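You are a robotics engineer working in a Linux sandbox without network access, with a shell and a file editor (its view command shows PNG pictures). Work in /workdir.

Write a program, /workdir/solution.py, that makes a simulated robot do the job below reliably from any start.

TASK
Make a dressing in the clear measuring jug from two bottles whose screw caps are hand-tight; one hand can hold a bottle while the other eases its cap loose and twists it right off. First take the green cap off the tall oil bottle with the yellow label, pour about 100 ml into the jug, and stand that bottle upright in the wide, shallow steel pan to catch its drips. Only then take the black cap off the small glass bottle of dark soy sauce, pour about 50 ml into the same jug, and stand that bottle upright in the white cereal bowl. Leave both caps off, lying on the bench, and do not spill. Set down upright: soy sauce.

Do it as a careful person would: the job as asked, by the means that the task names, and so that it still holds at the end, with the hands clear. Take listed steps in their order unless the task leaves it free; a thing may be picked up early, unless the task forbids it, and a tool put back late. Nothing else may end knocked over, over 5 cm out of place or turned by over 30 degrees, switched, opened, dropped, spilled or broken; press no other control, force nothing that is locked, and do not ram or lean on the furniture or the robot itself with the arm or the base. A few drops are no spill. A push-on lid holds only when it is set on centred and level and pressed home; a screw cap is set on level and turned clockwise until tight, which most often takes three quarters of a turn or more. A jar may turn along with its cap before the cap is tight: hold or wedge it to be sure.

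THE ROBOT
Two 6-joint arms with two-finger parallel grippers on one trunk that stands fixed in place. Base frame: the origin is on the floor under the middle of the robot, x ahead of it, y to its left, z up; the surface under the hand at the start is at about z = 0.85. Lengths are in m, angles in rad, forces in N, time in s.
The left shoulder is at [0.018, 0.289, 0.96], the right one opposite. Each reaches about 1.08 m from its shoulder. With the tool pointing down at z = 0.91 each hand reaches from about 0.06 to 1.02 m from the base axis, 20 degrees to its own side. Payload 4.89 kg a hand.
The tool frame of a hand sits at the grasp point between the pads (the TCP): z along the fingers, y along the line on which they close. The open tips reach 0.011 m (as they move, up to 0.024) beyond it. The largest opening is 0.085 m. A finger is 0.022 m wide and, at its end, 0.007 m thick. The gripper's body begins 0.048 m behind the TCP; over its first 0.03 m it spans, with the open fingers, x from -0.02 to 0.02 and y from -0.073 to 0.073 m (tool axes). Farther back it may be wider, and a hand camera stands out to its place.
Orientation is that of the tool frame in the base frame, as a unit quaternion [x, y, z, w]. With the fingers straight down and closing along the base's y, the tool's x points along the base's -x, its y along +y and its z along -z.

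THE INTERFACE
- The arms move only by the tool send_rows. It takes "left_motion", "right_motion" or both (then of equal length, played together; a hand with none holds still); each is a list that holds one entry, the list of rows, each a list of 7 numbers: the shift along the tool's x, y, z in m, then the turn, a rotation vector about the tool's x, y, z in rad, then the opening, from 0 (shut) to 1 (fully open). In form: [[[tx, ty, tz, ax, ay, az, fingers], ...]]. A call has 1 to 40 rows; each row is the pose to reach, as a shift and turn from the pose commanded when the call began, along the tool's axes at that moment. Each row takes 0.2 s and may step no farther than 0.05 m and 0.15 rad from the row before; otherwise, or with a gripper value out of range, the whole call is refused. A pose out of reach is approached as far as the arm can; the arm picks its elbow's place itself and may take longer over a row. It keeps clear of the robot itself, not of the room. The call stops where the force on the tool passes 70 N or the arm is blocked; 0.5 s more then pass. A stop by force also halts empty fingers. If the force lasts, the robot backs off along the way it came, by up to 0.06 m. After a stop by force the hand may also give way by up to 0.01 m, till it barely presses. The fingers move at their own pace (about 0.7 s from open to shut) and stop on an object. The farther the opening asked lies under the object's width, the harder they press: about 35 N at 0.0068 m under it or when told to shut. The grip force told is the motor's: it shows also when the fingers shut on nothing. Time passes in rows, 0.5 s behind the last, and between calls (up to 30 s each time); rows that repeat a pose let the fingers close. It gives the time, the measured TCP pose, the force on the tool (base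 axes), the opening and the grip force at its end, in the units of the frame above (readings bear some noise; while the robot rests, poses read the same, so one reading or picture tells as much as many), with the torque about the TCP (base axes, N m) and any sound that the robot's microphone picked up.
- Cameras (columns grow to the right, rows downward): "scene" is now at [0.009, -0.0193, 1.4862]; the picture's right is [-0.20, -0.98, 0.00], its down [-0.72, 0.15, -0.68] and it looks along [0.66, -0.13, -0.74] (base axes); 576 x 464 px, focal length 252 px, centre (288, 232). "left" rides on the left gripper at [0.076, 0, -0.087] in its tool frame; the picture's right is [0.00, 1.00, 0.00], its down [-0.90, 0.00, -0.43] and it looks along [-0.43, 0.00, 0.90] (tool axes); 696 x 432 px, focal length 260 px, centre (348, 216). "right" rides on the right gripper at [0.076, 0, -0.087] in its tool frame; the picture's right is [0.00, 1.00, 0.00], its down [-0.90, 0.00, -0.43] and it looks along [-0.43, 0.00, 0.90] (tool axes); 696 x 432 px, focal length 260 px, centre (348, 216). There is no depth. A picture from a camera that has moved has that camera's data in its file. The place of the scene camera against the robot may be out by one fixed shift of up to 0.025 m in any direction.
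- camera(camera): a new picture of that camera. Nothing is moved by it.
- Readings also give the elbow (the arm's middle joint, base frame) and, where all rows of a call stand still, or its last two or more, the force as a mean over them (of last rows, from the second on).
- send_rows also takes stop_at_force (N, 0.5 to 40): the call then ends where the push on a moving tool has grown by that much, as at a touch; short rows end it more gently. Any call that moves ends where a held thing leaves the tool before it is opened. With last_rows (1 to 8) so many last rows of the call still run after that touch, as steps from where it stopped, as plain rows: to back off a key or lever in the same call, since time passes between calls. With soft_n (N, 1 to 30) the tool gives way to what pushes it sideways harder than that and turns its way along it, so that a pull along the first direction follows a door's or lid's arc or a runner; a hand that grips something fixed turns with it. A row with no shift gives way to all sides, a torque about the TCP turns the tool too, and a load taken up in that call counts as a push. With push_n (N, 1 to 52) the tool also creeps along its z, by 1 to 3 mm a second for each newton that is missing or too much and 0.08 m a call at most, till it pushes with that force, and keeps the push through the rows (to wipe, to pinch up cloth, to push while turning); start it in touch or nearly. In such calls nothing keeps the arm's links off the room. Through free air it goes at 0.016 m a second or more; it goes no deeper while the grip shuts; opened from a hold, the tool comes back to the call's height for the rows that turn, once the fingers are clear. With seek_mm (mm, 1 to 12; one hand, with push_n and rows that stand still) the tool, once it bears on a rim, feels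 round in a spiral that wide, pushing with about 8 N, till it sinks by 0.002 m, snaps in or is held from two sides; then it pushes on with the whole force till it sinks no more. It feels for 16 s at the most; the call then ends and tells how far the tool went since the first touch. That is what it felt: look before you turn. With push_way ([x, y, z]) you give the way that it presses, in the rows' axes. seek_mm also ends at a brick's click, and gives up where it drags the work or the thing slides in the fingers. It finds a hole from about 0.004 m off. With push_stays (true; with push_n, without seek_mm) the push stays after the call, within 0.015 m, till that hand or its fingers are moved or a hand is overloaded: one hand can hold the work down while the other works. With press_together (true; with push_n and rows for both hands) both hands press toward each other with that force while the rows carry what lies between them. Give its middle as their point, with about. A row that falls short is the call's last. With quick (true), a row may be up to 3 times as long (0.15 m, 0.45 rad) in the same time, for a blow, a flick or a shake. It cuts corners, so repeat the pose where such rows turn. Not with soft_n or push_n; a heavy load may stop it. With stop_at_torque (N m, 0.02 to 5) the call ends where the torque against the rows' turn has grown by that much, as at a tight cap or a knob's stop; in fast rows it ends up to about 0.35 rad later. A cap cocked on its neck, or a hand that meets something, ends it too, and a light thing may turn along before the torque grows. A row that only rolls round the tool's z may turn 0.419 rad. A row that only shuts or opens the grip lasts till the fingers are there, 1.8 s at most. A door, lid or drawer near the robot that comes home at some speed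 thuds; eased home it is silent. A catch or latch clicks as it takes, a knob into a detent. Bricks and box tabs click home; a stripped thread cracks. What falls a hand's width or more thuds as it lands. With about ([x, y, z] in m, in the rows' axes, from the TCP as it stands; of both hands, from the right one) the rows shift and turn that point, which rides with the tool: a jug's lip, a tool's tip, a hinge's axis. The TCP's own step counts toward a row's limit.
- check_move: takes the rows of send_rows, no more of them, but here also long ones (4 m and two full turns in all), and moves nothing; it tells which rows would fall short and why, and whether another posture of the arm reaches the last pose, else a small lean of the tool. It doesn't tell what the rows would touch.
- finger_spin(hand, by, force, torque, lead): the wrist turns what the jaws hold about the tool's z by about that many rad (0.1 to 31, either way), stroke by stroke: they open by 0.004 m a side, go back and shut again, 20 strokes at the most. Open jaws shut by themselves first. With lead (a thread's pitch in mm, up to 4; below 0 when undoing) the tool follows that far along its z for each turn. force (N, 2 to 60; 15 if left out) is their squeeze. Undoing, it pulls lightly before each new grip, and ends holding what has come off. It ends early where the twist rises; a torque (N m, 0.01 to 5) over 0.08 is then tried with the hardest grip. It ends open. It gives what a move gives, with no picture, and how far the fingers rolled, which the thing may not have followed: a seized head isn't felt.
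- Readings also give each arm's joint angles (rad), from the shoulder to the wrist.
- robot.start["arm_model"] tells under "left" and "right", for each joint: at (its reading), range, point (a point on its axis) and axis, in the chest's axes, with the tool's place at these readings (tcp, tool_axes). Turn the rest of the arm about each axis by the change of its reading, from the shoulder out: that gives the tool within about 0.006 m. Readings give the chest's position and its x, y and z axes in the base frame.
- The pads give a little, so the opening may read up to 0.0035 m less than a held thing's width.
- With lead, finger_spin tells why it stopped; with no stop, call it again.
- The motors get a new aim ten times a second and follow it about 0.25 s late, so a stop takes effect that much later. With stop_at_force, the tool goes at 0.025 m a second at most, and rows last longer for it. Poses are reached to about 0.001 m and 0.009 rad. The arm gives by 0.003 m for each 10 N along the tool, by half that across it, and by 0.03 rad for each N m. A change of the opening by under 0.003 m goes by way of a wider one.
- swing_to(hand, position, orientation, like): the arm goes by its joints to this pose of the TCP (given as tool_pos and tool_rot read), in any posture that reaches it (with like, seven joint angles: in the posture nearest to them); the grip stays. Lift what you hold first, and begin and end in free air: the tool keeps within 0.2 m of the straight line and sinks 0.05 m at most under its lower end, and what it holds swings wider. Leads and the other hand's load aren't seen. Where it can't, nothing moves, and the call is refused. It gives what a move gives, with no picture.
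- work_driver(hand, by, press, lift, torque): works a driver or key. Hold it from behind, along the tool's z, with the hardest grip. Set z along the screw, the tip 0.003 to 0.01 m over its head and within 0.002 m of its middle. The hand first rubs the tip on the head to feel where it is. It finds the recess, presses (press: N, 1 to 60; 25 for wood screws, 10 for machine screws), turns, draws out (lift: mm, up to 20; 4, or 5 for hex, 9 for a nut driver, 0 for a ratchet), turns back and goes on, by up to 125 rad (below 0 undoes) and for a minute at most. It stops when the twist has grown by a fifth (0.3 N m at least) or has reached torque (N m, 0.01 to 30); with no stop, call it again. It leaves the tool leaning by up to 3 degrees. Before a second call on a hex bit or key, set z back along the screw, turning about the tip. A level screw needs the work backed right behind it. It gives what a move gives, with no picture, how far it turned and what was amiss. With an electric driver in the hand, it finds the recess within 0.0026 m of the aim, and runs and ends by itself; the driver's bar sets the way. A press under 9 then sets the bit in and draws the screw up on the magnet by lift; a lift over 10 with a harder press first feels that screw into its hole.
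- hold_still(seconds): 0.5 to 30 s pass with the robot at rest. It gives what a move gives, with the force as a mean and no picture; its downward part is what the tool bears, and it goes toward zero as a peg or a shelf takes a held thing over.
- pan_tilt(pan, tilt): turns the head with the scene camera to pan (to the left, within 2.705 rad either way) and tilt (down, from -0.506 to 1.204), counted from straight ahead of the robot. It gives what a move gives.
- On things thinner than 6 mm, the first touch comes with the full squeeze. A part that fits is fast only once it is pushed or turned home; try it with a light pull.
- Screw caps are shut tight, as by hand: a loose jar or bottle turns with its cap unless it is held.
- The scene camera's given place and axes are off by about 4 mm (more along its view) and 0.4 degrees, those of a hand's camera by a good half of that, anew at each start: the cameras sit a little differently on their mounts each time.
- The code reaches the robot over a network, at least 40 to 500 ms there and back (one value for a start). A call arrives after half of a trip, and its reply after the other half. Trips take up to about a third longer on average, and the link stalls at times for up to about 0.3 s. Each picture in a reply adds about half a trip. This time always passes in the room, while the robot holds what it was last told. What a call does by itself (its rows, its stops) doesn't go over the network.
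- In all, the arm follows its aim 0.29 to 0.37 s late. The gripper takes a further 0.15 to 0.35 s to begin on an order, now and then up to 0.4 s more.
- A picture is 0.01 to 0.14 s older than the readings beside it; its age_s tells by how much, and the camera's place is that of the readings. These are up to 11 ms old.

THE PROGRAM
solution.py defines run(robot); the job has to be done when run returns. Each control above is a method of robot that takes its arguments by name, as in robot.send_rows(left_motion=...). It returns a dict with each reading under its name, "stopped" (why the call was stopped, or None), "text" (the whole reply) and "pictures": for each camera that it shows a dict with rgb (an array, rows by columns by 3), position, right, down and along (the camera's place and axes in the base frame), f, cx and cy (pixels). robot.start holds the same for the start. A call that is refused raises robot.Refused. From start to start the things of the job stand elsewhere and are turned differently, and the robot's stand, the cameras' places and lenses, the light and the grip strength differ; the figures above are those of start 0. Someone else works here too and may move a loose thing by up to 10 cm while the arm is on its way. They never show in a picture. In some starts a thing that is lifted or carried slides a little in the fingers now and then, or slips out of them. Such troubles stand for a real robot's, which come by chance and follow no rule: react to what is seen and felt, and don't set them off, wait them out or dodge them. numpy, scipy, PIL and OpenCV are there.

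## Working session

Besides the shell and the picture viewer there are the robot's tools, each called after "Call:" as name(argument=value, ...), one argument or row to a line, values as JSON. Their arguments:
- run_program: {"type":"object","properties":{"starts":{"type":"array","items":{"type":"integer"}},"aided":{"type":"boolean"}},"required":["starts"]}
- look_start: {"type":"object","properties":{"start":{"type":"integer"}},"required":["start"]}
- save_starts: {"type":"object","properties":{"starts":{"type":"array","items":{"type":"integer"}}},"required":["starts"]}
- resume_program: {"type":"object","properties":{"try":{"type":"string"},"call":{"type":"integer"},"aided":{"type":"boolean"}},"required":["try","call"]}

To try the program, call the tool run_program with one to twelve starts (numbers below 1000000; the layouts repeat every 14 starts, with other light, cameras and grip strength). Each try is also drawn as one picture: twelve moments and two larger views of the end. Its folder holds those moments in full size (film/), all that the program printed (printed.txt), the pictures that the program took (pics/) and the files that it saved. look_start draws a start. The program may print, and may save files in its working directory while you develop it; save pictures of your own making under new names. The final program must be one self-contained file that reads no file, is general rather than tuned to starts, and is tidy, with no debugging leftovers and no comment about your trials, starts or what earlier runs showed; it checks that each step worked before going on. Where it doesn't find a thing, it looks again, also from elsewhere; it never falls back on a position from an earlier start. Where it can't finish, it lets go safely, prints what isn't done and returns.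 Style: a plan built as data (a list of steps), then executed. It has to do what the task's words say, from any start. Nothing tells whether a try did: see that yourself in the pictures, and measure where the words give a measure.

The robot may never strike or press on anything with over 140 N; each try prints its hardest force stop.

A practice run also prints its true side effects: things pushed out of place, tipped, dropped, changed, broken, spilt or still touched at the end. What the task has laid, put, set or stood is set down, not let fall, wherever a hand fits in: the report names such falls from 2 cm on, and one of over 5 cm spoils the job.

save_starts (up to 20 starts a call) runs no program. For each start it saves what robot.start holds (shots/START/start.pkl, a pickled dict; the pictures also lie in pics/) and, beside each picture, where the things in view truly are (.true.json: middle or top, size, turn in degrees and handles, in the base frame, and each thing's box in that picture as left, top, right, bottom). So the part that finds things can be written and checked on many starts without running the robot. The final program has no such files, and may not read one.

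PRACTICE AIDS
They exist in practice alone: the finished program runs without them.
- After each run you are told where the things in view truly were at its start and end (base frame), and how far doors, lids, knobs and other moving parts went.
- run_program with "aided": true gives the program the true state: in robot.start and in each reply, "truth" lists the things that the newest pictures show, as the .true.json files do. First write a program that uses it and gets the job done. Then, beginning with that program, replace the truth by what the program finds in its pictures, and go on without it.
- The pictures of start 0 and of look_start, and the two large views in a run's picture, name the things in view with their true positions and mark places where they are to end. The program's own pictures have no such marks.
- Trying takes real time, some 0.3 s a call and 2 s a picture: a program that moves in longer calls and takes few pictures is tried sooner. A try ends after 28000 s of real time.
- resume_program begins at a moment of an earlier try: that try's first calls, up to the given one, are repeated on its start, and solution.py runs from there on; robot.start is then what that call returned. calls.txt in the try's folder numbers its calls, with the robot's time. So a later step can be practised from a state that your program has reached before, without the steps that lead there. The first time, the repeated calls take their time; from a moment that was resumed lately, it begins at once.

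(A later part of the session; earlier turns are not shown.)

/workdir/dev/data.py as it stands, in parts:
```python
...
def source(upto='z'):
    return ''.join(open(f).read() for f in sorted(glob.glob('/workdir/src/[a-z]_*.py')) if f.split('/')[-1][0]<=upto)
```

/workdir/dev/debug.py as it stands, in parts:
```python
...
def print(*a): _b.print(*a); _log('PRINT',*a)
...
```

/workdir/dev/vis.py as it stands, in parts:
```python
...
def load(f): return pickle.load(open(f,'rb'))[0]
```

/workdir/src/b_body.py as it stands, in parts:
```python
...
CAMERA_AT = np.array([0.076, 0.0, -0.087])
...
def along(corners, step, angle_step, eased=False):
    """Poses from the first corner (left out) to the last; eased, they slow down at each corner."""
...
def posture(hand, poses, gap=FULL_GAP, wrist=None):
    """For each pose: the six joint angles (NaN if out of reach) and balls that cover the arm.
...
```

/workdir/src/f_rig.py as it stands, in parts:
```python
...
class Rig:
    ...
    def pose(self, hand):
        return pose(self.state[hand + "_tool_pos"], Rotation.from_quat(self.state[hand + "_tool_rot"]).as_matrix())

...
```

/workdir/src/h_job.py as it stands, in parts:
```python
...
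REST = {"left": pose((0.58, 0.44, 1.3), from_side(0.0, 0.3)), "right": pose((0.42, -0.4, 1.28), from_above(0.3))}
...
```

```bash
cd /workdir; cat dev/mock.py dev/both.sh dev/held.py; cat /tmp/sl.py /tmp/sl4.py; ls runs
```

```text
"""Kinematic mock of the robot, with truth in place of vision: tests the planning."""
import sys,time,os; sys.path.insert(0,'/workdir/dev')
from data import *
exec(source())
RealView=View; RealClutter=Clutter
def clutters():
    f='/workdir/dev/clutters.pkl'
    if os.path.exists(f) and os.path.getmtime(f)>os.path.getmtime('/workdir/src/d_clutter.py'): return pickle.load(open(f,'rb'))
    C={}
    for name,s,pics,T in surveys('0[01][019]_*'):
        C[s%14]=RealClutter([RealView(*p) for p in pics],[(T[n],POSTS[n][0][0]+(0.055 if n=='jug' else 0.03)) for n in('oil','soy','jug','pan','bowl')])
    pickle.dump(C,open(f,'wb')); return C
CL=clutters()
B={'oil':OIL,'soy':SOY}
class Mock:
    class Refused(Exception): pass
    def __init__(s,T,rng):
        s.rng=rng; s.clock=0.; s.n=0; s.cpu=time.process_time()
        s.T={k:upright(T[k],np.radians(T.get(k+'_yaw',0))) for k in('oil','soy','jug','pan','bowl')}
        s.P={'left':pose((.45,.15,1.23),from_above(0)),'right':pose((.36,-.14,1.3),from_above(0))}
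        s.w={'left':1,'right':1}; s.g={'left':.085,'right':.085}; s.held={'left':None,'right':None}; s.capped={'oil':True,'soy':True}
        s.out={'oil':0.,'soy':0.}; s.spill=0.; s.start=s.reply(); s.events=[]
    def reply(s,stopped=None,**k):
        t=time.process_time(); s.clock+=2*(t-s.cpu)+.1; s.n+=1
        r={'clock':s.clock,'stopped':stopped,'text':'',**k}
        for h in s.P:
            r[h+'_tool_pos']=s.P[h][:3,3].copy(); r[h+'_tool_rot']=Rotation.from_matrix(s.P[h][:3,:3]).as_quat(); r[h+'_finger_gap']=s.g[h]
            r[h+'_joint angles']=[0,0,0,0,0,s.w[h],0]; r[h+'_gripper_force']=35 if s.held[h] or s.g[h]<.002 else 0; r[h+'_force']=[0,0,0]
        s.cpu=time.process_time(); return r
    def floor(s,p):
        for d in FLOORS:
            r=np.linalg.norm(s.T[d][:2,3]-p[:2])
            if r<.03: return BENCH+FLOORS[d]
        return BENCH
    def flow(s,dt):
        h=s.held['left']
        if not h: return
        b=B[h[0]]; T=s.T[h[0]]; tilt=np.degrees(np.arccos(min(1,T[2,2]))); on={'oil':77.7,'soy':88}[h[0]]
        head=max(b.ml_per_degree*(tilt-on)-s.out[h[0]],0); d=head-head/(1+.5*b.ease*np.sqrt(head)*dt)**2
        s.out[h[0]]+=d
        if np.linalg.norm((T@[0,0,b.mouth,1])[:2]-s.T['jug'][:2,3])>.045: s.spill+=d
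    def wait(s,dt): s.clock+=dt; s.flow(dt)
    def send_rows(s,left_motion=None,right_motion=None,stop_at_force=None,**k):
        h='left' if left_motion else 'right'; rows=np.array((left_motion or right_motion)[0]); P0=s.P[h]; prev=np.zeros(7); stopped=None
        if len(rows)>40: raise s.Refused('rows')
        for r in rows:
            if np.linalg.norm(r[:3]-prev[:3])>.05 or (Rotation.from_rotvec(r[3:6])*Rotation.from_rotvec(prev[3:6]).inv()).magnitude()>.15: raise s.Refused('step')
            prev=r
        for r in rows:
            P=P0@pose(r[:3],Rotation.from_rotvec(r[3:6]).as_matrix())
            dt=max(.2,np.linalg.norm(P[:3,3]-s.P[h][:3,3])/.025) if stop_at_force else .2
            if np.isnan(posture(h,P,wrist=s.w[h])[0]).any(): s.events.append('REACH %s %s'%(h,P[:3,3].round(3)))
            if s.held[h]:
                n,seat=s.held[h]; T=P@seat
                if T[2,3]<s.floor(T[:3,3])-.0025 and T[2,2]>.9:
                    if not stop_at_force: s.events.append('RAM '+n)
                    stopped='the force on the tool changed by as much as was asked'; break
                s.T[n]=T
            s.P[h]=P; s.wait(dt); s.hook(h)
        want=rows[-1][6]*.085
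        if s.held[h] and want>s.g[h]:
            n=s.held[h][0]; s.held[h]=None; fall=s.T[n][2,3]-s.floor(s.T[n][:3,3])
            if not any(x and x[0]==n for x in s.held.values()):
                if fall>.01: s.events.append('FALL %s %.3f'%(n,fall))
                s.T[n]=upright(s.T[n][:2,3],bearing(s.T[n][:3,0]),s.floor(s.T[n][:3,3])-BENCH)
        if not s.held[h]:
            s.g[h]=want
            if want==0:
                s.wait(1)
                for n,T in s.T.items():
                    if n[:3] in B and np.linalg.norm(T[:2,3]-(s.P[h]@[0,0,.013*(h=='right'),1])[:2])<.012:
                        b=B[n[:3]]; s.held[h]=(n,np.linalg.inv(s.P[h])@T)
                        s.g[h]=b.width-.002 if h=='left' else b.cap_width if s.capped.get(n,True) else b.neck_width
        s.wait(.5); return s.reply(stopped)
    def hook(s,h): pass
    def finger_spin(s,**k):
        n=s.held['right'][0]; s.capped[n]=False; s.T[n+' cap']=shifted(s.T[n],UP*(B[n].cap_top-.015)); s.P['right']=shifted(s.P['right'],UP*.003)
        s.held['right']=(n+' cap',np.linalg.inv(s.P['right'])@s.T[n+' cap']); s.wait(24); return s.reply('it has come off its thread and is still held')
    def hold_still(s,seconds):
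        s.wait(seconds/2); h=s.held['left']; w=0
        if h: w={'oil':8.72,'soy':1.82}[h[0]]-s.out[h[0]]*B[h[0]].density*9.81e-3
        s.wait(seconds/2); return s.reply(**{'left_mean force':[0,0,-w+s.rng.normal()*.17/np.sqrt(seconds)],'right_mean force':[0,0,0]})
    def camera(s,camera): return s.reply(pictures={camera:None})
    def swing_to(s,hand,position,orientation,like):
        s.P[hand]=pose(position,Rotation.from_quat(orientation).as_matrix()); s.w[hand]=-1; s.wait(6); return s.reply()
def displaced(T,C,rng,names):
    T=dict(T)
    for n in names:
        for _ in range(200):
            p=T[n]+rng.uniform(.04,.1)*heading(rng.uniform(0,7))[:2]; r=POSTS[n][0][0]+(.03 if n=='jug' else 0)
            if p[0]>.25 and all(np.linalg.norm(p-T[o])>r+POSTS[o][0][0]+.02+(.03 if o=='jug' else 0) for o in('oil','soy','jug','pan','bowl') if o!=n) and C.gap(np.array([[[*p,.88,r]]]))[0]>0.0: T[n]=p; break
    return T
def trial(k,seed=0,moves=0,verbose=False,setup=None):
    global View,Clutter,locate,flats_turn,handle_turn,print
    rng=np.random.default_rng([k,seed]); T=layout(k); names=list(rng.permutation(['oil','soy','jug','pan','bowl'])[:moves])
    T=displaced(T,CL[k],rng,names)
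    if seed: T['oil_yaw']=rng.uniform(0,360); T['jug_yaw']=rng.uniform(0,360)
    M=Mock(T,rng); log=[]; globals()['M']=M
    if setup: setup(M)
    View=lambda *a:None; Clutter=lambda *a:CL[k]
    def locate(views,name,near=None,within=.13,*a,**kw):
        M.clock+=.6 if near is not None else 3; p=M.T[name.replace('open ','')][:2,3]+rng.normal(0,.001,2)
        return p,(.7 if near is None or abs(p-near).max()<within else .1)
    flats_turn=lambda *a:bearing(M.T['oil'][:3,0])%(np.pi/2); handle_turn=lambda *a:bearing(M.T['jug'][:3,0])
    import builtins; print=lambda *a:(log.append(' '.join(map(str,a))),verbose and builtins.print('%.0f'%M.clock,*a))
    S.update(log=log,verbose=verbose,notes=[],minroom=1)
    t=time.process_time(); run(M); print=builtins.print
    ok=all(np.linalg.norm(M.T[b][:2,3]-M.T[d][:2,3])<.015 for b,d in(('oil','pan'),('soy','bowl'))) and not any(M.held.values())
    print(k,seed,*names,'OK' if ok else 'FAIL','%.0fs cpu %.0f'%(M.clock,time.process_time()-t),'ml %.0f %.0f'%(M.out['oil'],M.out['soy']),'spill %.0f'%M.spill if M.spill>.5 else '','room %.3f'%S['minroom'],*S['notes'],*M.events[:3],*[l for l in log if 'poured' not in l and 'is made' not in l][:3],flush=True)
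    return ok
S={}
def wrap(cls,name,after):
    f=getattr(cls,name)
    def g(*a,**k):
        t=time.process_time(); r=f(*a,**k); S['cpu']=time.process_time()-t; after(r,*a,**k); return r
    setattr(cls,name,g)
def _route(r,s,h,a,b,**k):
    room=s.room(h,along([a]+r,.02,.1),**k).min(); S['minroom']=min(S['minroom'],room if room<min(s.room(h,[a,b],**k))-.004 else 1)
    if S['verbose']: print('  route',h,b[:3,3].round(3),len(r),'top %.2f room %.3f %.1fs'%(max(c[2,3] for c in r),room,S['cpu']))
wrap(Scene,'route',_route)
wrap(Scene,'dish_grip',lambda r,s,l,d:S['notes'].append('%s%.0f/%.0f'%(d[0],np.degrees(bearing(r[0][:3,2])),1000*r[1])))
wrap(Job,'shift',lambda r,s,b,p,*a,**k:S['notes'].append('%s>%.0f,%.0f'%(b.name,*(100*p))))
if __name__=='__main__':
    a=sys.argv[1:]; ks=range(14) if a[0]=='all' else eval('['+a[0]+']')
    for seed in eval(a[1]) if len(a)>1 else [0]:
        for k in ks: trial(k,seed,int(a[2]) if len(a)>2 else 0,len(a)>3)
#!/bin/sh
cd /workdir; export OMP_NUM_THREADS=1 OPENBLAS_NUM_THREADS=1
python3 dev/mock.py 0,1,2,3,4,5,6 "$@" > /tmp/a.txt 2>&1 &
python3 dev/mock.py 7,8,9,10,11,12,13 "$@" > /tmp/b.txt 2>&1; wait; cat /tmp/a.txt /tmp/b.txt | cut -c1-230
import pickle,glob,numpy as np
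def held(pattern='012_*'):
    """run, n, picture, name, seat, offset of truth centre in tool frame, tilt, pose"""
    for d in sorted(glob.glob('/workdir/runs/'+pattern)):
        for f in sorted(glob.glob(d+'/h[0-9]*.pkl')):
            p,name,seat,T,P,gap=pickle.load(open(f,'rb')); n=int(f[-7:-4]); t=T.get(name)
            off=None if t is None or t[3]!=n else (t[0]-P[:3,3])@P[:3,:3]
            yield d.split('/')[-1],n,p,name,seat,off,None if off is None else t[2],P
import sys; sys.path.insert(0,'/workdir/dev')
from held import *; import data,time
exec(data.source('c'))
def field(p):
    rgb=cv2.GaussianBlur(np.asarray(p['rgb'],np.float32),(0,0),1.0)
    gx,gy=(cv2.Sobel(rgb,-1,*o)/8 for o in((1,0),(0,1)))
    xx,yy,xy=(gx*gx).mean(2),(gy*gy).mean(2),(gx*gy).mean(2)
    tot=xx+yy+G**2
    return [cv2.GaussianBlur(a,(0,0),1.0) for a in((xx-yy)/tot,2*xy/tot)]
G=2.0
def proj(p,P):
    d=P-p['position']; z=d@p['along']
    return np.stack([p['cx']-.5+p['f']*(d@p['right'])/z,p['cy']-.5+p['f']*(d@p['down'])/z],-1)
def dense(c,n=40):
    c=np.array(c,float); t=np.linspace(0,len(c)-1,n); return np.stack([np.interp(t,np.arange(len(c)),c[:,i]) for i in range(3)],1)
def score(p,F,B,curves,offs,rowmax=280):
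    tot=0;cnt=0
    for c,w in curves:
        for s in(1,-1):
            pts=dense(c)*[1,s,1]*1e-3
            uv=proj(p,(pts+offs[:,None])@B[:3,:3].T+B[:3,3]); t=np.gradient(uv,axis=1); a=2*np.arctan2(t[...,0],-t[...,1])
            ok=(uv[...,1]>2)&(uv[...,1]<rowmax)
            co,si=(cv2.remap(f,uv[...,0].astype('f'),uv[...,1].astype('f'),cv2.INTER_LINEAR) for f in F)
            tot=tot+w*((co*np.cos(a)+si*np.sin(a))*ok).sum(1); cnt=cnt+w*ok.sum(1)
    return tot/(cnt+5)
exec(open('/tmp/sl.py').read())
import collections
name=sys.argv[1]
H=[r for r in held() if r[3]==name]
if name=='oil':
    curves=[([(-30,32,174),(-26,34.5,182),(-25,33,191),(-21.5,28.8,202),(-19,22.8,214),(-7,19,226),(6,15,238)],1)]; nom=.018; rm=290
else:
    curves=[([(-13.5,0,164),(-12.5,5,164),(-9.5,9.5,164)],1),([(-13.5,0,168),(-12.5,5,168),(-9.5,9.5,168)],1),([(-2,11,160),(-2,11,135),(-3,19,112),(-5,22,95)],1)]; nom=.006; rm=300
offs=np.array([(dx,dy,-dz) for dx in eval(sys.argv[2]) for dy in np.arange(-3,3.1,.5) for dz in np.arange(-4,48,1.)])*1e-3
res=collections.defaultdict(list); t=time.time()
for r in H:
    B=r[7]@r[4]; sc=score(r[2],field(r[2]),B,curves,offs,rm); i=sc.argmax(); true=(nom-r[5][0])*1000
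    other=sc[abs(offs[:,2]-offs[i,2])>.007].max()
    res[(r[0][-2:],round(true/4)*4)].append((-offs[i,2]*1000-true,sc[i],sc[i]-other,B[2,2]>.9,r[1]))
print((time.time()-t)/len(H))
for k,v in res.items():
    v=np.array(v); print(k,'up',v[v[:,3]>0,0].round().astype(int),'tilted',np.percentile(v[v[:,3]==0,0],[0,50,100]).round() if (v[:,3]==0).any() else '', 'score',v[:,1].min().round(2),np.median(v[:,1]).round(2),'margin',v[:,2].min().round(2))
002_start0
003_start0
004_start0
005_start0
006_start0
007_start0
008_start0
008_start1
008_start2
008_start3
008_start4
008_start5
008_start6
009_start0
010_start1
010_start2
010_start3
010_start4
010_start5
010_start6
010_start7
011_start10
011_start11
011_start12
011_start13
011_start8
011_start9
012_start14
012_start15
012_start16
012_start17
012_start18
012_start19
012_start20
012_start21
012_start22
012_start23
012_start24
012_start25
```

```bash
cd /workdir; cat dev/samples.py dev/train.py dev/data.py
```

```text
"""labelled views from aided runs"""
import sys,glob,pickle,re,numpy as np
sys.path.insert(0,'/workdir/dev'); import data,vis
HT={'oil':.27,'soy':.18,'open oil':.27,'open soy':.18,'jug':.145,'pan':.047,'bowl':.066,'oil cap':.02,'soy cap':.02}
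def samples(name,patterns=('012_*','013_*','014_*'),far=.8):
    key=name.replace('open ','').replace(' ',''); base=key[:3]
    for pat in patterns:
      for d in sorted(glob.glob('/workdir/runs/'+pat)):
        L=open(d+'/log.txt').read()
        for f in sorted(glob.glob(d+'/v[0-9]*.pkl')):
            n=int(f.split('/v')[-1][:-4]); p,hid,T=pickle.load(open(f,'rb')); t=T.get(key)
            if t is None or t[3]!=n or (t[2] or 0)>8: continue
            c=t[0]; foot=0.0; hid=np.reshape(hid,(-1,4))
            if base in('oil','soy') and key==base:
                cap=T.get(base+'cap'); off=len(re.findall('come off',L[:max(0,L.find(' #%d '%n))]))>(base=='soy')
                if off!=name.startswith('open'): continue
                foot=c[2]-.85-(.136 if base=='oil' else .091)
                if foot>.012: continue
                if len(hid) and np.linalg.norm(hid[:,:3]-c,axis=1).min()<.06: continue
                foot=max(0,round(foot/.004)*.004)
            if 'cap' in key and c[2]>.863: continue
            if name in('pan','bowl'):
                b=T.get('oil' if name=='pan' else 'soy')
                if b is not None and np.linalg.norm(b[0][:2]-c[:2])<.04 and b[0][2]<(.995 if name=='pan' else .955): continue
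            pts=np.array([[*c[:2],.85],[*c[:2],.85+HT[name]]]); e=pts-p['position']
            if (e@p['along']).min()<.05 or np.linalg.norm(e[0])>far: continue
            uv=vis.proj(p,pts)
            if uv[:,0].min()<25 or uv[:,0].max()>670 or uv[:,1].min()<12: continue
            yield d[-11:].replace('_start','/'),n,p,hid,c[:2].copy(),foot,T
import sys,time; sys.path.insert(0,'/workdir/dev')
from samples import *; exec(data.source('c'))
from scipy.optimize import linprog
from scipy import sparse
cv2.setNumThreads(1)
E_=lambda *a:[('edge',r,h) for r,h in a]
D_=lambda cues,*a:[(c,r,h) for c in cues.split() for r,h in a]
CAND={
'soy':E_((.0135,.184),(.0135,.164),(.011,.14),(.022,.085),(.022,.012),(.022,.05),(.018,.11))+D_('dark black',(.012,.184),(.012,.166),(.014,.04),(.024,.178),(.05,.15),(.03,.02))+D_('amber green plain white',(.035,.17),(.04,.02)),
'oil':E_((.018,.274),(.018,.254),(.041,.182),(.041,.132),(.041,.056))+D_('green',(.016,.274),(.016,.258),(.04,.27))+D_('amber',(.028,.16),(.03,.1),(.07,.12))+D_('dark plain white',(.028,.16),(.07,.12)),
'open oil':E_((.014,.273),(.011,.273),(.017,.253),(.0135,.24),(.041,.132),(.041,.16),(.041,.056),(.041,.182))+D_('green',(.018,.252),(.011,.252),(.04,.25))+D_('amber dark black',(.028,.16),(.03,.1),(.07,.12),(.01,.273))+D_('plain white',(.028,.16),(.07,.12)),
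'open soy':E_((.0105,.183),(.0075,.183),(.0135,.168),(.0135,.163),(.011,.14),(.022,.085),(.022,.012),(.022,.05),(.018,.11))+D_('dark black',(.014,.166),(.007,.183),(.014,.02),(.024,.178),(.05,.15),(.03,.02))+D_('amber green plain white',(.035,.17),(.04,.02)),
'jug':E_((.043,0),(.051,.003),(.049,.016),(.058,.145),(.055,.1),(.053,.05))+D_('dark black white green plain',(.05,.14),(.045,.01))+D_('amber',(.05,.14)),
'pan':E_((.09,.047),(.094,.047),(.086,.022),(.07,.003),(.08,.008))+D_('dark black white green plain amber',(.06,.01),(.085,.045)),
'bowl':E_((.076,.066),(.036,.01),(.065,.035))+D_('dark black white green plain amber',(.065,.06),(.03,.01))+D_('white',(.1,.06)),
'oil cap':E_((.018,.016),(.018,.002))+D_('green',(.016,.014),(.03,.014),(.045,.014))+D_('dark black white plain',(.016,.014),(.045,.014)),
'soy cap':E_((.014,.016),(.014,.002))+D_('dark black',(.012,.014),(.022,.014),(.035,.014))+D_('green amber white plain',(.012,.014),(.035,.014)),
}
RAD={'oil':.056,'soy':.034,'jug':.072,'pan':.104,'bowl':.087}
def maps(views,feats,box,foot):
    xs,ys=(np.arange(a-.1,b+.1,.002) for a,b in box)
    M=np.stack([cv2.GaussianBlur(match(views,[(*f,1.)],xs,ys,.85+foot),(0,0),.5)[50:-50,50:-50] for f in feats],-1)
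    return M,xs[50:-50],ys[50:-50]
def build(name,feats):
    out=[]
    def add(tag,views,box,foot,c,others):
        M,xs,ys=maps(views,feats,box,foot); d=np.hypot(xs[:,None]-c[0],ys-c[1]); neg=d>.025
        for o,r in others: neg&=np.hypot(xs[:,None]-o[0],ys-o[1])>r
        XY=np.stack(np.broadcast_arrays(xs[:,None]-c[0],ys-c[1]),-1)
        out.append((tag,M[d<.008],XY[d<.008],M[neg].astype(np.float16),XY[neg].astype(np.float16)))
    S=list(samples(name,far=.75 if name in('pan','open oil') else .62)); kept=0
    for d,n,p,hid,c,foot,T in S:
        v=View(p,hid); r=max(.02,RAD.get(name.replace('open ',''),.02)-.01); a=np.linspace(0,6.28,16)
        pts=np.concatenate([np.c_[c[0]+r*np.cos(a),c[1]+r*np.sin(a),np.full(16,.85+h)] for h in(0,HT[name])]); uv=v.project(pts).astype('f')
        if cv2.remap(v.clear,uv[None,:,0],uv[None,:,1],cv2.INTER_NEAREST).mean()<.8: continue
        if n<20 and (n+int(d[-2:]))%2: continue
        if len(S)>200 and n%2: continue
        add(f'{d}#{n}',[v],[(x-.2,x+.2) for x in c],foot,c,[(T[k][0],r) for k,r in RAD.items() if k in T and k!=name.replace('open ','') and not foot])
    if name in RAD:
        order=['oil','bowl','soy','pan','jug']
        for nm,s,V,T in data.surveys():
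            if nm[:3] in('012','013') or s>7 or s==2:
                add('S'+nm,[View(*x) for x in V],WORK_AREA,0,T[name],[(T[k],RAD[k]) for k in order[:order.index(name)]])
    return out
def evaluate(D,w):
    return np.array([((P@w).max(),(N@w.astype(np.float32)).max(),np.linalg.norm(X[(P@w).argmax()])) for _,P,X,N,_ in D])
def solve(D,feats,w,active,cuts,lam=.15,hi=.6,lo=.25):
    k=len(feats); n=len(D)
    for it in range(14):
        rows=[];rhs=[];idx=[]; new=0
        for i,(tag,P,X,N,_) in enumerate(D):
            s=N@w.astype(np.float32); j=s.argmax()
            if j not in cuts[i] and s[j]>lo-.1: cuts[i].add(j); new+=s[j]>lo+.01
            rows.append(-P[(P@w).argmax()]); rhs.append(-hi); idx.append(i)
            for j in cuts[i]: rows.append(N[j].astype(float)); rhs.append(lo); idx.append(n+i)
        A=np.array(rows); Sl=sparse.csr_matrix((-np.ones(len(idx)),(range(len(idx)),idx)),(len(idx),2*n))
        # slack is paid twice: a little from the margin on, much more when it nears the threshold
        Aall=sparse.vstack([sparse.hstack([A,-A,Sl,0*Sl]),sparse.hstack([A,-A,0*Sl,Sl])]); b=np.r_[rhs,np.array(rhs)+.12]
        bounds=[(0,1.2*a) for a in active]+[(0,0 if f[0]=='edge' else 1.2*a) for f,a in zip(feats,active)]+[(0,None)]*4*n
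        r=linprog(np.r_[[lam]*2*k,[30/n]*2*n,[150/n]*2*n],A_ub=Aall,b_ub=b,bounds=bounds); w=r.x[:k]-r.x[k:2*k]
        if it>1 and not new: break
    return w,r.fun
def show(tag,D,w):
    e=evaluate(D,w); print(tag,'true',np.percentile(e[:,0],[0,3,10,50]).round(2),'false',np.percentile(e[:,1],[50,90,97,100]).round(2),'wrong',(e[:,1]>e[:,0]).sum(),'err',(np.percentile(e[:,2],[50,90])*1000).round(1),
      'low',[(D[i][0],round(e[i,0],2)) for i in e[:,0].argsort()[:3]],'high',[(D[i][0],round(float(e[i,1]),2)) for i in (-e[:,1]).argsort()[:3]],flush=True)
if __name__=='__main__':
  for name in sys.argv[1:]:
    feats=list(CAND[name]); feats+=[l[:3] for l in LOOKS[name] if l[:3] not in feats]
    t=time.time(); D=build(name,feats); w=np.array([dict((l[:3],l[3]) for l in LOOKS[name]).get(f,0) for f in feats],float)
    print('==',name,len(D),'%.0fs'%(time.time()-t)); show('old',D,w)
    cuts=[set() for _ in D]; act=np.ones(len(feats)); w,c=solve(D,feats,w,act,cuts); show('full %.2f'%c,D,w)
    while True:
        act=(abs(w)>.02)*1.
        if act.sum()<=(4 if 'cap' in name else 8): break
        act[np.where(act>0,abs(w),9).argmin()]=0; w,c=solve(D,feats,w*act,act,cuts)
    w=(w*act).round(2); show('pruned %.2f'%c,D,w); print(repr(name)+':',[(*f,float(x)) for f,x in zip(feats,w) if x],flush=True)
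import pickle,glob,numpy as np,json,os
def truth_of(things):
    T={}
    for t in things or []:
        n=t['name']; c=np.array(t.get('centre',t.get('top',[0,0,0])))
        if n=='sunflower oil bottle': T['oil']=c[:2]; T['oil_yaw']=t['yaw']
        if n=='soy sauce bottle': T['soy']=c[:2]
        if n=='measuring jug':
            a=np.radians(t['yaw']); T['jug']=c[:2]-0.0125*np.array([np.cos(a),np.sin(a)]); T['jug_yaw']=t['yaw']
        if n=='shallow pan': T['pan']=c[:2]
        if n=='bowl': T['bowl']=c[:2]
        if n=='used noodle cup': T['cup']=c[:2]
    return T
def surveys(pattern='*'):
    """name, start, [(picture, hidden)], truth"""
    for d in sorted(glob.glob('/workdir/runs/'+pattern)):
        name=d.split('/')[-1]; s=int(name.split('start')[1])
        if os.path.exists(d+'/survey2.pkl'):
            S=pickle.load(open(d+'/survey2.pkl','rb')); T={}
            for x in S: T.update(truth_of(x[2]))
            yield name,s,[(x[1],x[3]) for x in S],T
        elif len(glob.glob(d+'/v0*.pkl'))>=6 and os.path.exists(d+'/log.txt') and 'STEP find' in open(d+'/log.txt').read(200):
            S=[pickle.load(open(f,'rb')) for f in sorted(glob.glob(d+'/v[0-9]*.pkl'))[:6]]; t=S[-1][2]
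            if not t: 
                T=layout(s%14)
            else: T={k:t[k][0][:2] for k in('oil','soy','jug','pan','bowl')}; T['oil_yaw']=t['oil'][1]; T['jug_yaw']=t['jug'][1]
            yield name,s,[x[:2] for x in S],T
def layout(k):
    return pickle.load(open('/workdir/dev/layouts.pkl','rb'))[k]
def source(upto='z'):
    return ''.join(open(f).read() for f in sorted(glob.glob('/workdir/src/[a-z]_*.py')) if f.split('/')[-1][0]<=upto)
```

```bash
cd /workdir; grep -n -A22 "STEP take the black" runs/012_start21/log.txt | cut -c1-190 | head -40; echo; grep -n -A26 "STEP take the black" runs/012_start16/log.txt | cut -c1-190 | head -40; grep -h "TRUTH MOVED" runs/012_*/log.txt | cut -c1-170 | head -40
```

```text
109: 431.2 #186 STEP take the black cap off the soy sauce bottle
110- 431.2 #186    route left [0.58 0.44 1.3 ] 1 top 1.30 room 0.173 0.0s
111- 434.2 #188    route right [0.395 0.174 1.143] 1 top 1.14 room 0.080 0.0s
112- 438.1 #191    locate soy 1 [0.348 0.151] 0.86 err [2.  1.5] 0.8s
113- 438.1 #191    route left [0.427 0.14  0.953] 2 top 1.14 room 0.042 0.2s
114- 438.1 #191    spot [0.51 0.14] 0 1.4s
115- 438.1 #191   > shift
116- 438.1 #191    route right [0.348 0.151 1.085] 1 top 1.08 room 0.033 0.0s
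117- 449.6 #196    fingers right 0 0.0276 42.8 [0.1, 0.0, -0.2]
118- 449.6 #197    inhand right soy [ 3. -1. 98.] tilt 0 model 0 gap 0.0276 z 1.040
119- 451.9 #199    route right [0.51  0.14  1.055] 1 top 1.05 room 0.155 0.0s
120- 459.1 #202    stop send_rows right [0.5097, 0.1407, 1.0402] [0.0, -0.2, -2.1] 0.0276 stopped in row 11 (right hand): TOUCH 
121- 461.3 #204    text: heard: thud
122- 461.3 #204    fingers right 0.07 0.0709 0.1 [-0.2, -0.3, -0.4]
123- 463.5 #206    route right [0.567 0.139 1.143] 1 top 1.14 room 0.042 0.0s
124- 467.5 #209    locate soy 1 [0.505 0.143] 0.43 err [22.7 -8.8] 1.0s
125- 467.5 #209    route left [0.422 0.143 0.953] 2 top 1.10 room 0.034 0.1s
126- 467.5 #209    spot [0.505 0.143] 0 1.5s
127- 467.5 #209    route right [0.505 0.143 1.1  ] 1 top 1.10 room 0.047 0.0s
128- 476.7 #212    locate soy 1 [0.532 0.12 ] 0.34 err [ 50.2 -31.8] 0.7s
129- 476.7 #212 PRINT take the black cap off the soy sauce bottle: the soy sauce bottle is not where it was
130- 476.7 #212   > recover
131: 480.4 #213 STEP take the black cap off the soy sauce bottle
132- 480.4 #213    route left [0.58 0.44 1.3 ] 1 top 1.30 room 0.168 0.0s
133- 482.0 #215    route right [0.56  0.143 1.143] 1 top 1.14 room 0.049 0.0s
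134- 488.1 #218    locate soy 1 [0.502 0.145] 0.43 err [20.2 -6.8] 0.9s
135- 488.1 #218    route left [0.419 0.145 0.953] 2 top 1.10 room 0.031 0.1s
136- 488.1 #218    spot [0.502 0.145] 0 1.1s
137- 488.1 #218    route right [0.502 0.145 1.1  ] 1 top 1.10 room 0.047 0.0s
138- 496.9 #221    locate soy 1 [0.53  0.122] 0.33 err [ 47.7 -30.3] 0.5s
139- 496.9 #221 PRINT take the black cap off the soy sauce bottle: the soy sauce bottle is not where it was
140- 496.9 #221   > recover
141: 500.3 #222 STEP take the black cap off the soy sauce bottle
142- 500.3 #222    route left [0.58 0.44 1.3 ] 1 top 1.30 room 0.166 0.0s
143- 501.8 #224    route right [0.557 0.145 1.143] 1 top 1.14 room 0.048 0.0s
144- 508.0 #227    locate soy 1 [0.501 0.145] 0.45 err [19.2 -6.8] 0.6s
145- 508.0 #227    route left [0.418 0.145 0.953] 2 top 1.10 room 0.031 0.1s
146- 508.0 #227    spot [0.501 0.145] 0 1.1s
147- 508.0 #227    route right [0.501 0.145 1.1  ] 1 top 1.10 room 0.047 0.0s
148- 516.4 #230    locate soy 1 [0.529 0.123] 0.33 err [ 46.7 -28.8] 0.6s

103: 420.9 #180 STEP take the black cap off the soy sauce bottle
104- 420.9 #180    route left [0.58 0.44 1.3 ] 1 top 1.30 room 0.173 0.0s
105- 423.7 #182    route right [0.417 0.233 1.143] 1 top 1.14 room 0.057 0.0s
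106- 427.6 #185    locate soy 1 [0.364 0.231] 0.89 err [3.5 0. ] 0.7s
107- 427.6 #185    route left [0.427 0.17  0.953] 2 top 1.10 room 0.031 0.1s
108- 427.6 #185    spot [0.51 0.17] 0 1.6s
109- 427.6 #185   > shift
110- 427.6 #185    route right [0.364 0.231 1.085] 1 top 1.08 room 0.033 0.0s
111- 439.8 #190    fingers right 0 0.0271 39.0 [0.2, -0.3, 0.0]
112- 439.8 #191    inhand right soy [ 3.  2. 98.] tilt 1 model 0 gap 0.0271 z 1.040
113- 441.8 #193    route right [0.51  0.17  1.055] 1 top 1.05 room 0.088 0.0s
114- 448.4 #196    stop send_rows right [0.5101, 0.1697, 1.0403] [-0.2, -1.2, -2.0] 0.0271 stopped in row 10 (right hand): TOUCH 
115- 451.3 #198    fingers right 0.07 0.0705 0.1 [0.7, 0.2, 0.1]
116- 453.4 #200    route right [0.557 0.14  1.143] 1 top 1.14 room 0.040 0.0s
117- 458.0 #203    locate soy 1 [0.552 0.251] 0.44 err [89.4 59.4] 0.7s
118- 458.0 #203    route left [0.458 0.156 0.953] 2 top 1.10 room 0.042 0.1s
119- 458.0 #203    spot [0.54 0.17] 10 1.3s
120- 458.0 #203   > shift
121- 458.0 #203    route right [0.544 0.24  1.083] 1 top 1.08 room 0.033 0.0s
122- 470.7 #208    fingers right 0 0.0 30.4 [0.1, -0.1, 1.1]
123- 472.7 #209    fingers right 0.07 0.07 0.0 [-0.5, 0.2, 0.5]
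124- 474.8 #211 PRINT take the black cap off the soy sauce bottle: the right hand missed the soy
125- 474.8 #211   > recover
126: 477.0 #212 STEP take the black cap off the soy sauce bottle
127- 477.0 #212    route left [0.58 0.44 1.3 ] 1 top 1.30 room 0.117 0.0s
128- 478.6 #214    route right [0.58  0.204 1.143] 1 top 1.14 room 0.039 0.0s
129- 483.8 #217    locate soy 1 [0.564 0.29 ] 0.60 err [101.4  98.4] 1.0s
130- 483.8 #217    route left [0.488 0.156 0.953] 2 top 1.03 room 0.037 0.1s
131- 483.8 #217    spot [0.57 0.17] 10 1.5s
132- 483.8 #217   > shift
133- 483.8 #217    route right [0.556 0.279 1.083] 1 top 1.08 room 0.033 0.0s
134- 497.3 #222    fingers right 0 0.0 30.1 [0.7, -0.1, 0.7]
135- 499.2 #223    fingers right 0.07 0.0706 0.0 [-0.1, 0.3, -0.2]
136- 501.4 #225 PRINT take the black cap off the soy sauce bottle: the right hand missed the soy
137- 501.4 #225   > recover
138: 503.5 #226 STEP take the black cap off the soy sauce bottle
139- 503.5 #226    route right [0.564 0.235 1.143] 1 top 1.14 room 0.039 0.0s
140- 509.3 #229    locate soy 1 [0.571 0.298] 0.66 err [108.4 106.4] 0.6s
141- 509.3 #229    route left [0.492 0.142 0.953] 2 top 1.09 room 0.020 0.1s
142- 509.3 #229    spot [0.57 0.17] 20 1.0s
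 208.4 #91    TRUTH MOVED bowl [ 0.684 -0.057  0.86 ] -87.0 seen 89 -> [ 0.675 -0.06   0.858] -105.0 None
 401.3 #151    TRUTH MOVED bowl [ 0.675 -0.06   0.858] -105.0 seen 148 -> [ 0.669 -0.087  0.86 ] -88.0 None
```

```bash
cd /workdir; for d in runs/012_*; do echo "== $d"; grep -E "inhand|STEP (pour|stand|lay)" $d/log.txt | sed -E 's/ +/ /g; s/inhand //; s/STEP (pour|stand|lay) .*/\1/; s/gap //; s/ tilt / t/; s/ model /\//' | cut -d' ' -f3- | tr '\n' '|' | sed 's/\. / /g; s/\.\]/]/g' | cut -c1-1100; echo; done
```

```text
== runs/012_start14
#28 right oil [ 2 0 144] t0/0 0.036 z 1.131|#53 right oil [ -1 -0 144] t0/0 0.0365 z 1.130|#61 left oil [18 -0 -1] t0/0 0.0758 z 0.969|#61 right oil [ -0 -1 143] t0/0 0.0365 z 1.130|#63 left oil [17 -0 -1] t0/0 0.0758 z 0.969|#63 right oilcap [ 1 0 13] t0/0 0.0365 z 1.139|#66 lay|#73 lay|#77 lay|#81 lay|

== runs/012_start15
#30 right oil [ -2 -1 143] t0/0 0.036 z 1.130|#55 right oil [ 1 0 144] t1/0 0.0364 z 1.131|#63 left oil [18 -0 -0] t0/0 0.076 z 0.969|#63 right oil [ -0 1 144] t0/0 0.0364 z 1.131|#65 left oil [17 0 -0] t0/0 0.076 z 0.969|#65 right oilcap [-0 0 14] t1/0 0.0364 z 1.140|#68 lay|#78 pour|#151 left oil [ 9 -1 -1] t0/0 0.0758 z 1.013|#151 stand|#189 right soy [-0 1 98] t1/0 0.0276 z 1.040|#197 left soy [ 5 1 -2] t1/0 0.0451 z 0.937|#197 right soy [-0 1 98] t1/0 0.0276 z 1.040|#199 left soy [ 5 0 -2] t0/0 0.0443 z 0.937|#199 right soycap [-1 -1 13] t0/0 0.0274 z 1.048|#202 lay|#213 pour|#223 left soy [-2 0 -2] t3/0 0.0442 z 1.008|#319 stand|#323 stand|#328 left soy [-8 -0 -4] t4/0 0.0442 z 1.048|

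== runs/012_start16
#28 right oil [ 0 1 143] t0/0 0.0364 z 1.130|#53 right oil [ -1 -1 143] t0/0 0.0365 z 1.130|#61 left oil [19 0 0] t0/0 0.0754 z 0.968|#61 right oil [ -0 -0 143] t0/0 0.0365 z 1.130|#63 left oil [18 -0 -0] t0/0 0.0754 z 0.968|#63 right oilcap [-0 -0 13] t0/0 0.0365 z 1.138|#66 lay|#78 pour|#160 left oil [13 -0 0] t1/0 0.0753 z 1.070|#160 stand|#191 right soy [ 3 2 98] t1/0 0.0271 z 1.040|

== runs/012_start17
#28 right oil [ -2 -1 144] t0/0 0.036 z 1.131|#30 right oil [ -3 1 144] t1/0 0.0366 z 1.145|#53 right oil [ 1 0 144] t0/0 0.0366 z 1.130|#61 left oil [19 -0 -1] t0/0 0.0758 z 0.968|#61 right oil [ -0 0 143] t0/0 0.0366 z 1.130|#63 left oil [18 -1 -1] t0/0 0.0758 z 0.968|#63 right oilcap [ 0 -0 13] t1/0 0.0366 z 1.139|#66 lay|#76 pour|#148 stand|#177 right soy [-4 1 98] t1/0 0.027 z 1.040|#202 right soy [ 2 0 99] t0/0 0.0271 z 1.042|#210 left soy [ 6 -0 -2] t0/0 0.0437 z 0.936|#210 right soy [ 2 -0 99] t0/0 0.0271 z 1.042|#212 left soy [ 6 0 -2] t0/0 0.0437 z 0.936|#212 right soycap [ 0 0 14] t0/0 0.0271 z 1.051|#215 lay|#227 pour|#334 stand|#364 right soy [-1 0 95] t0/0 0.0219 z 1.037|

== runs/012_start18
#35 right oil [ 0 -1 145] t0/0 0.0365 z 1.131|#43 left oil [18 0 -0] t0/0 0.0751 z 0.969|#43 right oil [ -0 -1 144] t0/0 0.0365 z 1.131|#45 left oil [17 0 -1] t0/0 0.0751 z 0.969|#45 right oilcap [-1 0 14] t0/0 0.0365 z 1.139|#48 lay|#58 pour|#145 stand|#176 right soy [22 1 95] t0/0 0.0272 z 1.040|#202 right soy [ 1 0 98] t0/0 0.0273 z 1.040|#210 left soy [ 7 0 -3] t0/0 0.0452 z 0.935|#210 right soy [ 1 0 98] t0/0 0.0273 z 1.040|#212 left soy [ 7 0 -3] t0/0 0.0452 z 0.935|#212 right soycap [-0 -0 13] t0/0 0.0273 z 1.049|#215 lay|#228 pour|#328 stand|

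== runs/012_start19
#28 right oil [ 1 1 142] t0/0 0.036 z 1.129|#54 right oil [ 0 1 143] t0/0 0.0364 z 1.130|#62 left oil [19 -0 -1] t0/0 0.075 z 0.968|#62 right oil [ 1 1 143] t0/0 0.0364 z 1.130|#64 left oil [18 -0 0] t0/0 0.075 z 0.968|#64 right oilcap [-1 0 12] t0/0 0.0364 z 1.138|#67 lay|#82 pour|#157 stand|#186 right soy [20 1 96] t1/0 0.027 z 1.040|#212 right soy [ 1 0 99] t0/0 0.0271 z 1.041|#220 left soy [ 5 0 -1] t1/0 0.0439 z 0.937|#220 right soy [ 1 1 99] t1/0 0.0271 z 1.041|#222 left soy [ 5 0 -0] t0/1 0.0439 z 0.937|#222 right soycap [-1 0 13] t0/0 0.0271 z 1.048|#225 lay|#238 pour|#346 stand|

== runs/012_start20
#28 right oil [ 3 1 143] t0/0 0.0365 z 1.130|#53 right oil [ -1 1 142] t0/0 0.0364 z 1.129|#61 left oil [19 -0 -0] t0/0 0.0755 z 0.969|#61 right oil [ -1 1 143] t0/0 0.0364 z 1.129|#63 left oil [18 0 -0] t0/0 0.0752 z 0.968|#63 right oilcap [ 0 0 12] t1/0 0.0364 z 1.139|#66 lay|#76 pour|#81 left oil [-14 0 1] t0/0 0.0752 z 1.002|#151 stand|#178 right soy [20 1 96] t1/0 0.0276 z 1.040|#204 right soy [-1 1 99] t0/0 0.0274 z 1.041|#212 left soy [ 7 -0 -1] t0/0 0.0455 z 0.935|#212 right soy [-0 1 99] t0/0 0.0274 z 1.041|#214 left soy [ 7 -0 -1] t0/0 0.0455 z 0.935|#214 right soycap [ 1 -0 13] t0/0 0.0274 z 1.049|#217 lay|#228 pour|#334 stand|

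== runs/012_start21
#28 right oil [ 2 0 143] t0/0 0.0359 z 1.130|#46 right oil [ 1 -0 144] t0/0 0.0366 z 1.131|#71 right oil [ 1 -1 143] t0/0 0.0364 z 1.130|#79 left oil [18 0 -2] t0/0 0.0753 z 0.969|#79 right oil [ 1 -0 143] t0/0 0.0364 z 1.130|#81 left oil [17 0 -2] t0/0 0.0753 z 0.969|#81 right oilcap [-1 -1 14] t0/0 0.0364 z 1.139|#84 lay|#96 pour|#166 stand|#197 right soy [ 3 -1 98] t0/0 0.0276 z 1.040|

== runs/012_start22
#28 right oil [ 32 -0 140] t0/0 0.0364 z 1.130|#53 right oil [ -1 -1 143] t0/0 0.0365 z 1.130|#61 left oil [18 -1 0] t0/0 0.0758 z 0.969|#61 right oil [ -1 0 143] t0/0 0.0365 z 1.130|#63 left oil [17 -1 1] t0/0 0.0758 z 0.969|#63 right oilcap [-1 -1 13] t0/0 0.0365 z 1.139|#66 lay|#81 pour|#163 stand|#223 right soy [ 0 -1 98] t1/0 0.027 z 1.040|#248 right soy [-1 1 97] t0/0 0.0268 z 1.039|#256 left soy [ 7 -0 -0] t0/0 0.0452 z 0.935|#256 right soy [-1 1 97] t0/0 0.0268 z 1.039|#258 left soy [ 7 -0 -0] t0/0 0.0452 z 0.935|#258 right soycap [-0 -0 11] t0/0 0.0268 z 1.048|#261 lay|#272 pour|#391 stand|

== runs/012_start23
#28 right oil [ 0 0 145] t0/0 0.0362 z 1.131|#46 right oil [ -1 -0 143] t0/0 0.0361 z 1.130|#72 right oil [ -0 -0 145] t0/0 0.0359 z 1.131|#80 left oil [19 1 0] t0/0 0.0759 z 0.968|#80 right oil [ -1 -0 144] t0/0 0.0359 z 1.131|#82 left oil [18 0 0] t0/0 0.0759 z 0.968|#82 right oilcap [-1 -0 13] t0/0 0.0359 z 1.139|#85 lay|#95 pour|#166 stand|#174 left oil [13 -0 -1] t0/0 0.0759 z 1.003|#215 right oil [ 77 0 115] t0/0 0.031 z 1.125|#219 right oil [ 82 -0 123] t0/0 0.0302 z 1.229|#223 right oil [ 82 1 121] t0/0 0.0302 z 1.137|#240 right soy [-0 -1 99] t0/0 0.0276 z 1.041|#265 right soy [-1 1 98] t0/0 0.0276 z 1.040|#273 left soy [ 8 0 -1] t0/0 0.0447 z 0.934|#273 right soy [-1 0 98] t0/0 0.0276 z 1.040|#275 left soy [ 8 0 -1] t0/0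 0.0447 z 0.934|#275 right soycap [-1 0 13] t1/0 0.0276 z 1.048|#278 lay|#289 pour|#373 stand|

== runs/012_start24
#30 right oil [ 3 1 143] t1/0 0.0358 z 1.130|#48 right oil [ 2 1 143] t1/0 0.0368 z 1.130|#74 right oil [ 0 0 144] t0/0 0.0364 z 1.130|#82 left oil [19 0 0] t0/0 0.0757 z 0.968|#82 right oil [ -0 0 143] t0/0 0.0364 z 1.130|#84 left oil [18 0 0] t0/0 0.0757 z 0.968|#84 right oilcap [ 0 0 12] t0/0 0.0364 z 1.139|#87 lay|#100 pour|#178 stand|#183 left oil [13 0 -0] t1/0 0.0757 z 1.056|#207 right soy [-1 1 98] t1/0 0.0273 z 1.040|#232 right soy [ 1 1 97] t1/0 0.0272 z 1.039|#240 left soy [ 6 0 -3] t0/0 0.0448 z 0.935|#240 right soy [ 2 1 97] t0/0 0.0272 z 1.039|#242 left soy [ 6 -0 -3] t0/0 0.0448 z 0.935|#242 right soycap [-1 0 12] t0/0 0.0272 z 1.048|#245 lay|#256 pour|#361 stand|#391 right soy [-0 0 96] t0/0 0.022 z 1.037|

== runs/012_start25
#30 right oil [ 1 -0 144] t0/0 0.0364 z 1.131|#55 right oil [ -1 -0 144] t0/0 0.0366 z 1.130|#63 left oil [19 0 -1] t0/0 0.0757 z 0.968|#63 right oil [ -1 0 143] t0/0 0.0366 z 1.130|#65 left oil [18 0 -1] t0/0 0.0757 z 0.968|#65 right oilcap [ 0 -0 12] t0/0 0.0366 z 1.138|#68 lay|#80 pour|#157 stand|#208 right oil [ 77 0 114] t0/0 0.031 z 1.124|#210 right oil [ 89 3 125] t1/0 0.0311 z 1.140|#239 right soy [ 1 0 99] t0/0 0.0276 z 1.040|#247 left soy [ 7 -0 -2] t0/0 0.0454 z 0.935|#247 right soy [ 1 0 98] t0/0 0.0276 z 1.040|#249 left soy [ 7 -0 -2] t0/0 0.0454 z 0.935|#249 right soycap [ 1 0 10] t1/0 0.0276 z 1.049|#252 lay|#263 pour|#367 stand|#395 right soy [-1 0 96] t0/0 0.0215 z 1.038|
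```

```bash
cd /workdir; cat /tmp/tr1.txt | cut -c1-420 | tail -n +6
```

```text
== open soy 34 118s
old true [0.33 0.33 0.34 0.38] false [0.25 0.3  0.33 0.34] wrong 0 err [2.4 4.5] low [('012/19#371', np.float64(0.33)), ('012/23#400', np.float64(0.33)), ('012/17#385', np.float64(0.34))] high [('012/18#348', 0.34), ('012/22#414', 0.33), ('012/22#418', 0.31)]
full 0.90 true [0.59 0.6  0.6  0.69] false [0.21 0.25 0.25 0.26] wrong 0 err [2.4 4.3] low [('012/18#355', np.float64(0.59)), ('012/19#371', np.float64(0.6)), ('012/24#381', np.float64(0.6))] high [('012/18#348', 0.26), ('012/18#355', 0.25), ('012/24#412', 0.25)]
pruned 2.30 true [0.53 0.54 0.54 0.61] false [0.29 0.33 0.36 0.37] wrong 0 err [2.8 4.3] low [('012/23#400', np.float64(0.53)), ('012/24#381', np.float64(0.54)), ('012/18#355', np.float64(0.54))] high [('012/22#418', 0.37), ('012/24#412', 0.36), ('012/23#400', 0.36)]
'open soy': [('edge', 0.0075, 0.183, 0.28), ('edge', 0.0135, 0.168, 0.35), ('edge', 0.022, 0.085, 0.24), ('edge', 0.022, 0.012, 0.51), ('dark', 0.014, 0.02, -0.61), ('black', 0.007, 0.183, -0.28), ('green', 0.04, 0.02, -0.59), ('dark', 0.014, 0.03, 0.61)]
```

```bash
cd /workdir; for d in runs/012_*; do echo -n "${d: -2}: "; grep -E "flats" $d/log.txt | awk '{printf "%s(%s) ", $NF, $2}'; echo; done; grep -B12 -A3 "no clear way" runs/012_start20/log.txt | cut -c1-170 | head -40; tail -n +11 /tmp/tr1.txt | cut -c1-400
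```

```text
14: 4(#18) 0(#22) 0(#40) -3(#47) 
15: -3(#18) 15(#24) 0(#42) 0(#49) 3(#171) 
16: 1(#18) 0(#22) -1(#40) 4(#47) -1(#180) 
17: -3(#18) 0(#22) 0(#40) 2(#47) -5(#166) 
18: 1(#18) 0(#22) 2(#29) -9(#165) 
19: 1(#18) 0(#22) -1(#40) -1(#48) 1(#177) 
20: 0(#18) 0(#22) 0(#40) -3(#47) -7(#169) 
21: 4(#18) 2(#22) 0(#40) 0(#58) -4(#65) 18(#186) 
22: 0(#18) 0(#22) -3(#40) 0(#47) -42(#214) 
23: -1(#18) -9(#22) 1(#40) 0(#58) 0(#66) -4(#184) -4(#209) 4(#229) 
24: 3(#18) 0(#24) 8(#42) 0(#60) 5(#68) 14(#198) 
25: 2(#18) -1(#24) -1(#42) -1(#49) -1(#177) -3(#202) 3(#222) 
 895.7 #337    dish -78 room 0.038
 895.7 #337    route right [ 0.608 -0.124  1.144] 1 top 1.14 room 0.046 0.0s
 899.5 #340    locate bowl 1 [ 0.673 -0.086] 0.75 err [3. 2.] 0.4s
 899.5 #340    route left [ 0.673 -0.086  1.046] 1 top 1.05 room 0.031 0.0s
 903.2 #343    locate bowl 1 [ 0.673 -0.086] 0.74 err [3. 2.] 0.5s
 913.1 #346    stop send_rows left [0.6732, -0.0858, 0.9429] [-1.0, -0.1, 0.9] 0.0455 stopped in row 18 (left hand): TOUCH 
 915.8 #348    fingers left 0.085 0.0851 0.0 [-0.5, 0.1, 0.0]
 918.5 #350    route left [0.58 0.44 1.3 ] 1 top 1.30 room 0.051 0.0s
 924.0 #352    route right [ 0.701 -0.038  1.143] 1 top 1.14 room 0.058 0.0s
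 927.7 #355    locate open soy 1 [ 0.672 -0.084] 0.55 err [-1.   1.9] 0.2s
 927.7 #355 STEP take the hands away
 927.7 #355    route left [0.58 0.44 1.3 ] 1 top 1.30 room 0.173 0.0s
 935.6 #357 PRINT take the hands away: the right hand has no clear way
 935.6 #357   > recover
 943.0 #358 STEP take the hands away
 943.0 #358 PRINT take the hands away: the right hand has no clear way
 943.0 #358   > recover
 950.5 #359 STEP take the hands away
 950.5 #359 PRINT take the hands away: the right hand has no clear way
 950.5 #359   > recover
 955.8 #360 STEP take the hands away
 955.8 #360 PRINT take the hands away: the right hand has no clear way
 955.8 #360   > recover
 961.7 #361   > give_up
 961.7 #361 PRINT not done: take the hands away
== soy cap 41 75s
old true [0.22 0.3  0.37 0.62] false [0.5  0.61 0.65 0.65] wrong 17 err [5.7 7.2] low [('012/17#351', np.float64(0.22)), ('012/25#412', np.float64(0.3)), ('012/25#382', np.float64(0.31))] high [('012/20#236', 0.65), ('012/17#235', 0.65), ('012/17#238', 0.65)]
full 6.39 true [0.1  0.42 0.48 0.63] false [0.3  0.37 0.43 0.5 ] wrong 1 err [2.8 6. ] low [('012/17#351', np.float64(0.1)), ('012/25#412', np.float64(0.41)), ('012/19#249', np.float64(0.46))] high [('012/24#405', 0.5), ('012/19#367', 0.45), ('012/22#272', 0.37)]
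pruned 12.61 true [0.25 0.36 0.38 0.49] false [0.37 0.39 0.4  0.42] wrong 6 err [4.  7.2] low [('012/17#351', np.float64(0.25)), ('012/24#408', np.float64(0.36)), ('012/25#412', np.float64(0.37))] high [('012/17#227', 0.42), ('012/24#256', 0.4), ('012/15#213', 0.4)]
'soy cap': [('edge', 0.014, 0.002, 0.37), ('dark', 0.022, 0.014, 0.37), ('dark', 0.035, 0.014, -0.31), ('plain', 0.035, 0.014, 0.18)]
```

```bash
cd /workdir; cat > /tmp/d20.py <<'E'
import sys; sys.path.insert(0,'/workdir/dev')
from data import *; exec(source())
p,hid,T=pickle.load(open('/workdir/runs/012_start20/v355.pkl','rb'))
C=np.array([[0,1,0],[-.9,0,-.43],[-.43,0,.9]]); A=np.array([p['right'],p['down'],p['along']])
R=Rotation.from_matrix(A.T@C).as_matrix(); P=pose(p['position']-R@CAMERA_AT,R)
print(P.round(3)); print(posture('right',P)[0],posture('right',REST['right'])[0])
for q in along([P,REST['right']],.03,.15): print(posture('right',q)[0].round(2))
E
python3 /tmp/d20.py; grep -n "joint" runs/012_start20/calls.txt | head -3; sed -n 350,358p runs/012_start20/calls.txt | cut -c1-200
```

```text
[[-4.880e-01 -8.660e-01 -1.110e-01  7.010e-01]
 [-8.440e-01  5.000e-01 -1.930e-01 -3.800e-02]
 [ 2.230e-01 -1.000e-03 -9.750e-01  1.143e+00]
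 [ 0.000e+00  0.000e+00  0.000e+00  1.000e+00]]
[[nan nan nan nan nan nan]] [[-0.32528625 -0.29848833  1.4605701   1.16208177  1.57079633 -0.62528625]]
[[ 0.38  0.73  0.51  1.07  1.7  -0.61]]
[[ 0.35  0.62  0.67  1.14  1.69 -0.59]]
[[ 0.33  0.53  0.8   1.18  1.68 -0.57]]
[[ 0.3   0.44  0.91  1.22  1.67 -0.55]]
[[ 0.27  0.36  1.    1.24  1.67 -0.54]]
[[ 0.24  0.29  1.08  1.26  1.66 -0.52]]
[[ 0.2   0.22  1.15  1.27  1.65 -0.51]]
[[ 0.16  0.15  1.21  1.28  1.64 -0.5 ]]
[[ 0.12  0.09  1.27  1.28  1.64 -0.5 ]]
[[ 0.08  0.02  1.31  1.27  1.63 -0.5 ]]
[[ 0.02 -0.04  1.35  1.26  1.62 -0.51]]
[[-0.03 -0.1   1.39  1.25  1.61 -0.52]]
[[-0.09 -0.15  1.41  1.23  1.6  -0.53]]
[[-0.16 -0.2   1.44  1.21  1.59 -0.56]]
[[-0.24 -0.25  1.45  1.19  1.58 -0.59]]
[[-0.33 -0.3   1.46  1.16  1.57 -0.63]]
350 918.9 s camera
351 924.0 s send_rows
352 924.5 s camera
353 927.7 s send_rows
354 928.1 s camera
355 928.8 s camera
356 935.6 s send_rows
357 936.1 s camera
358 943.0 s hold_still
```

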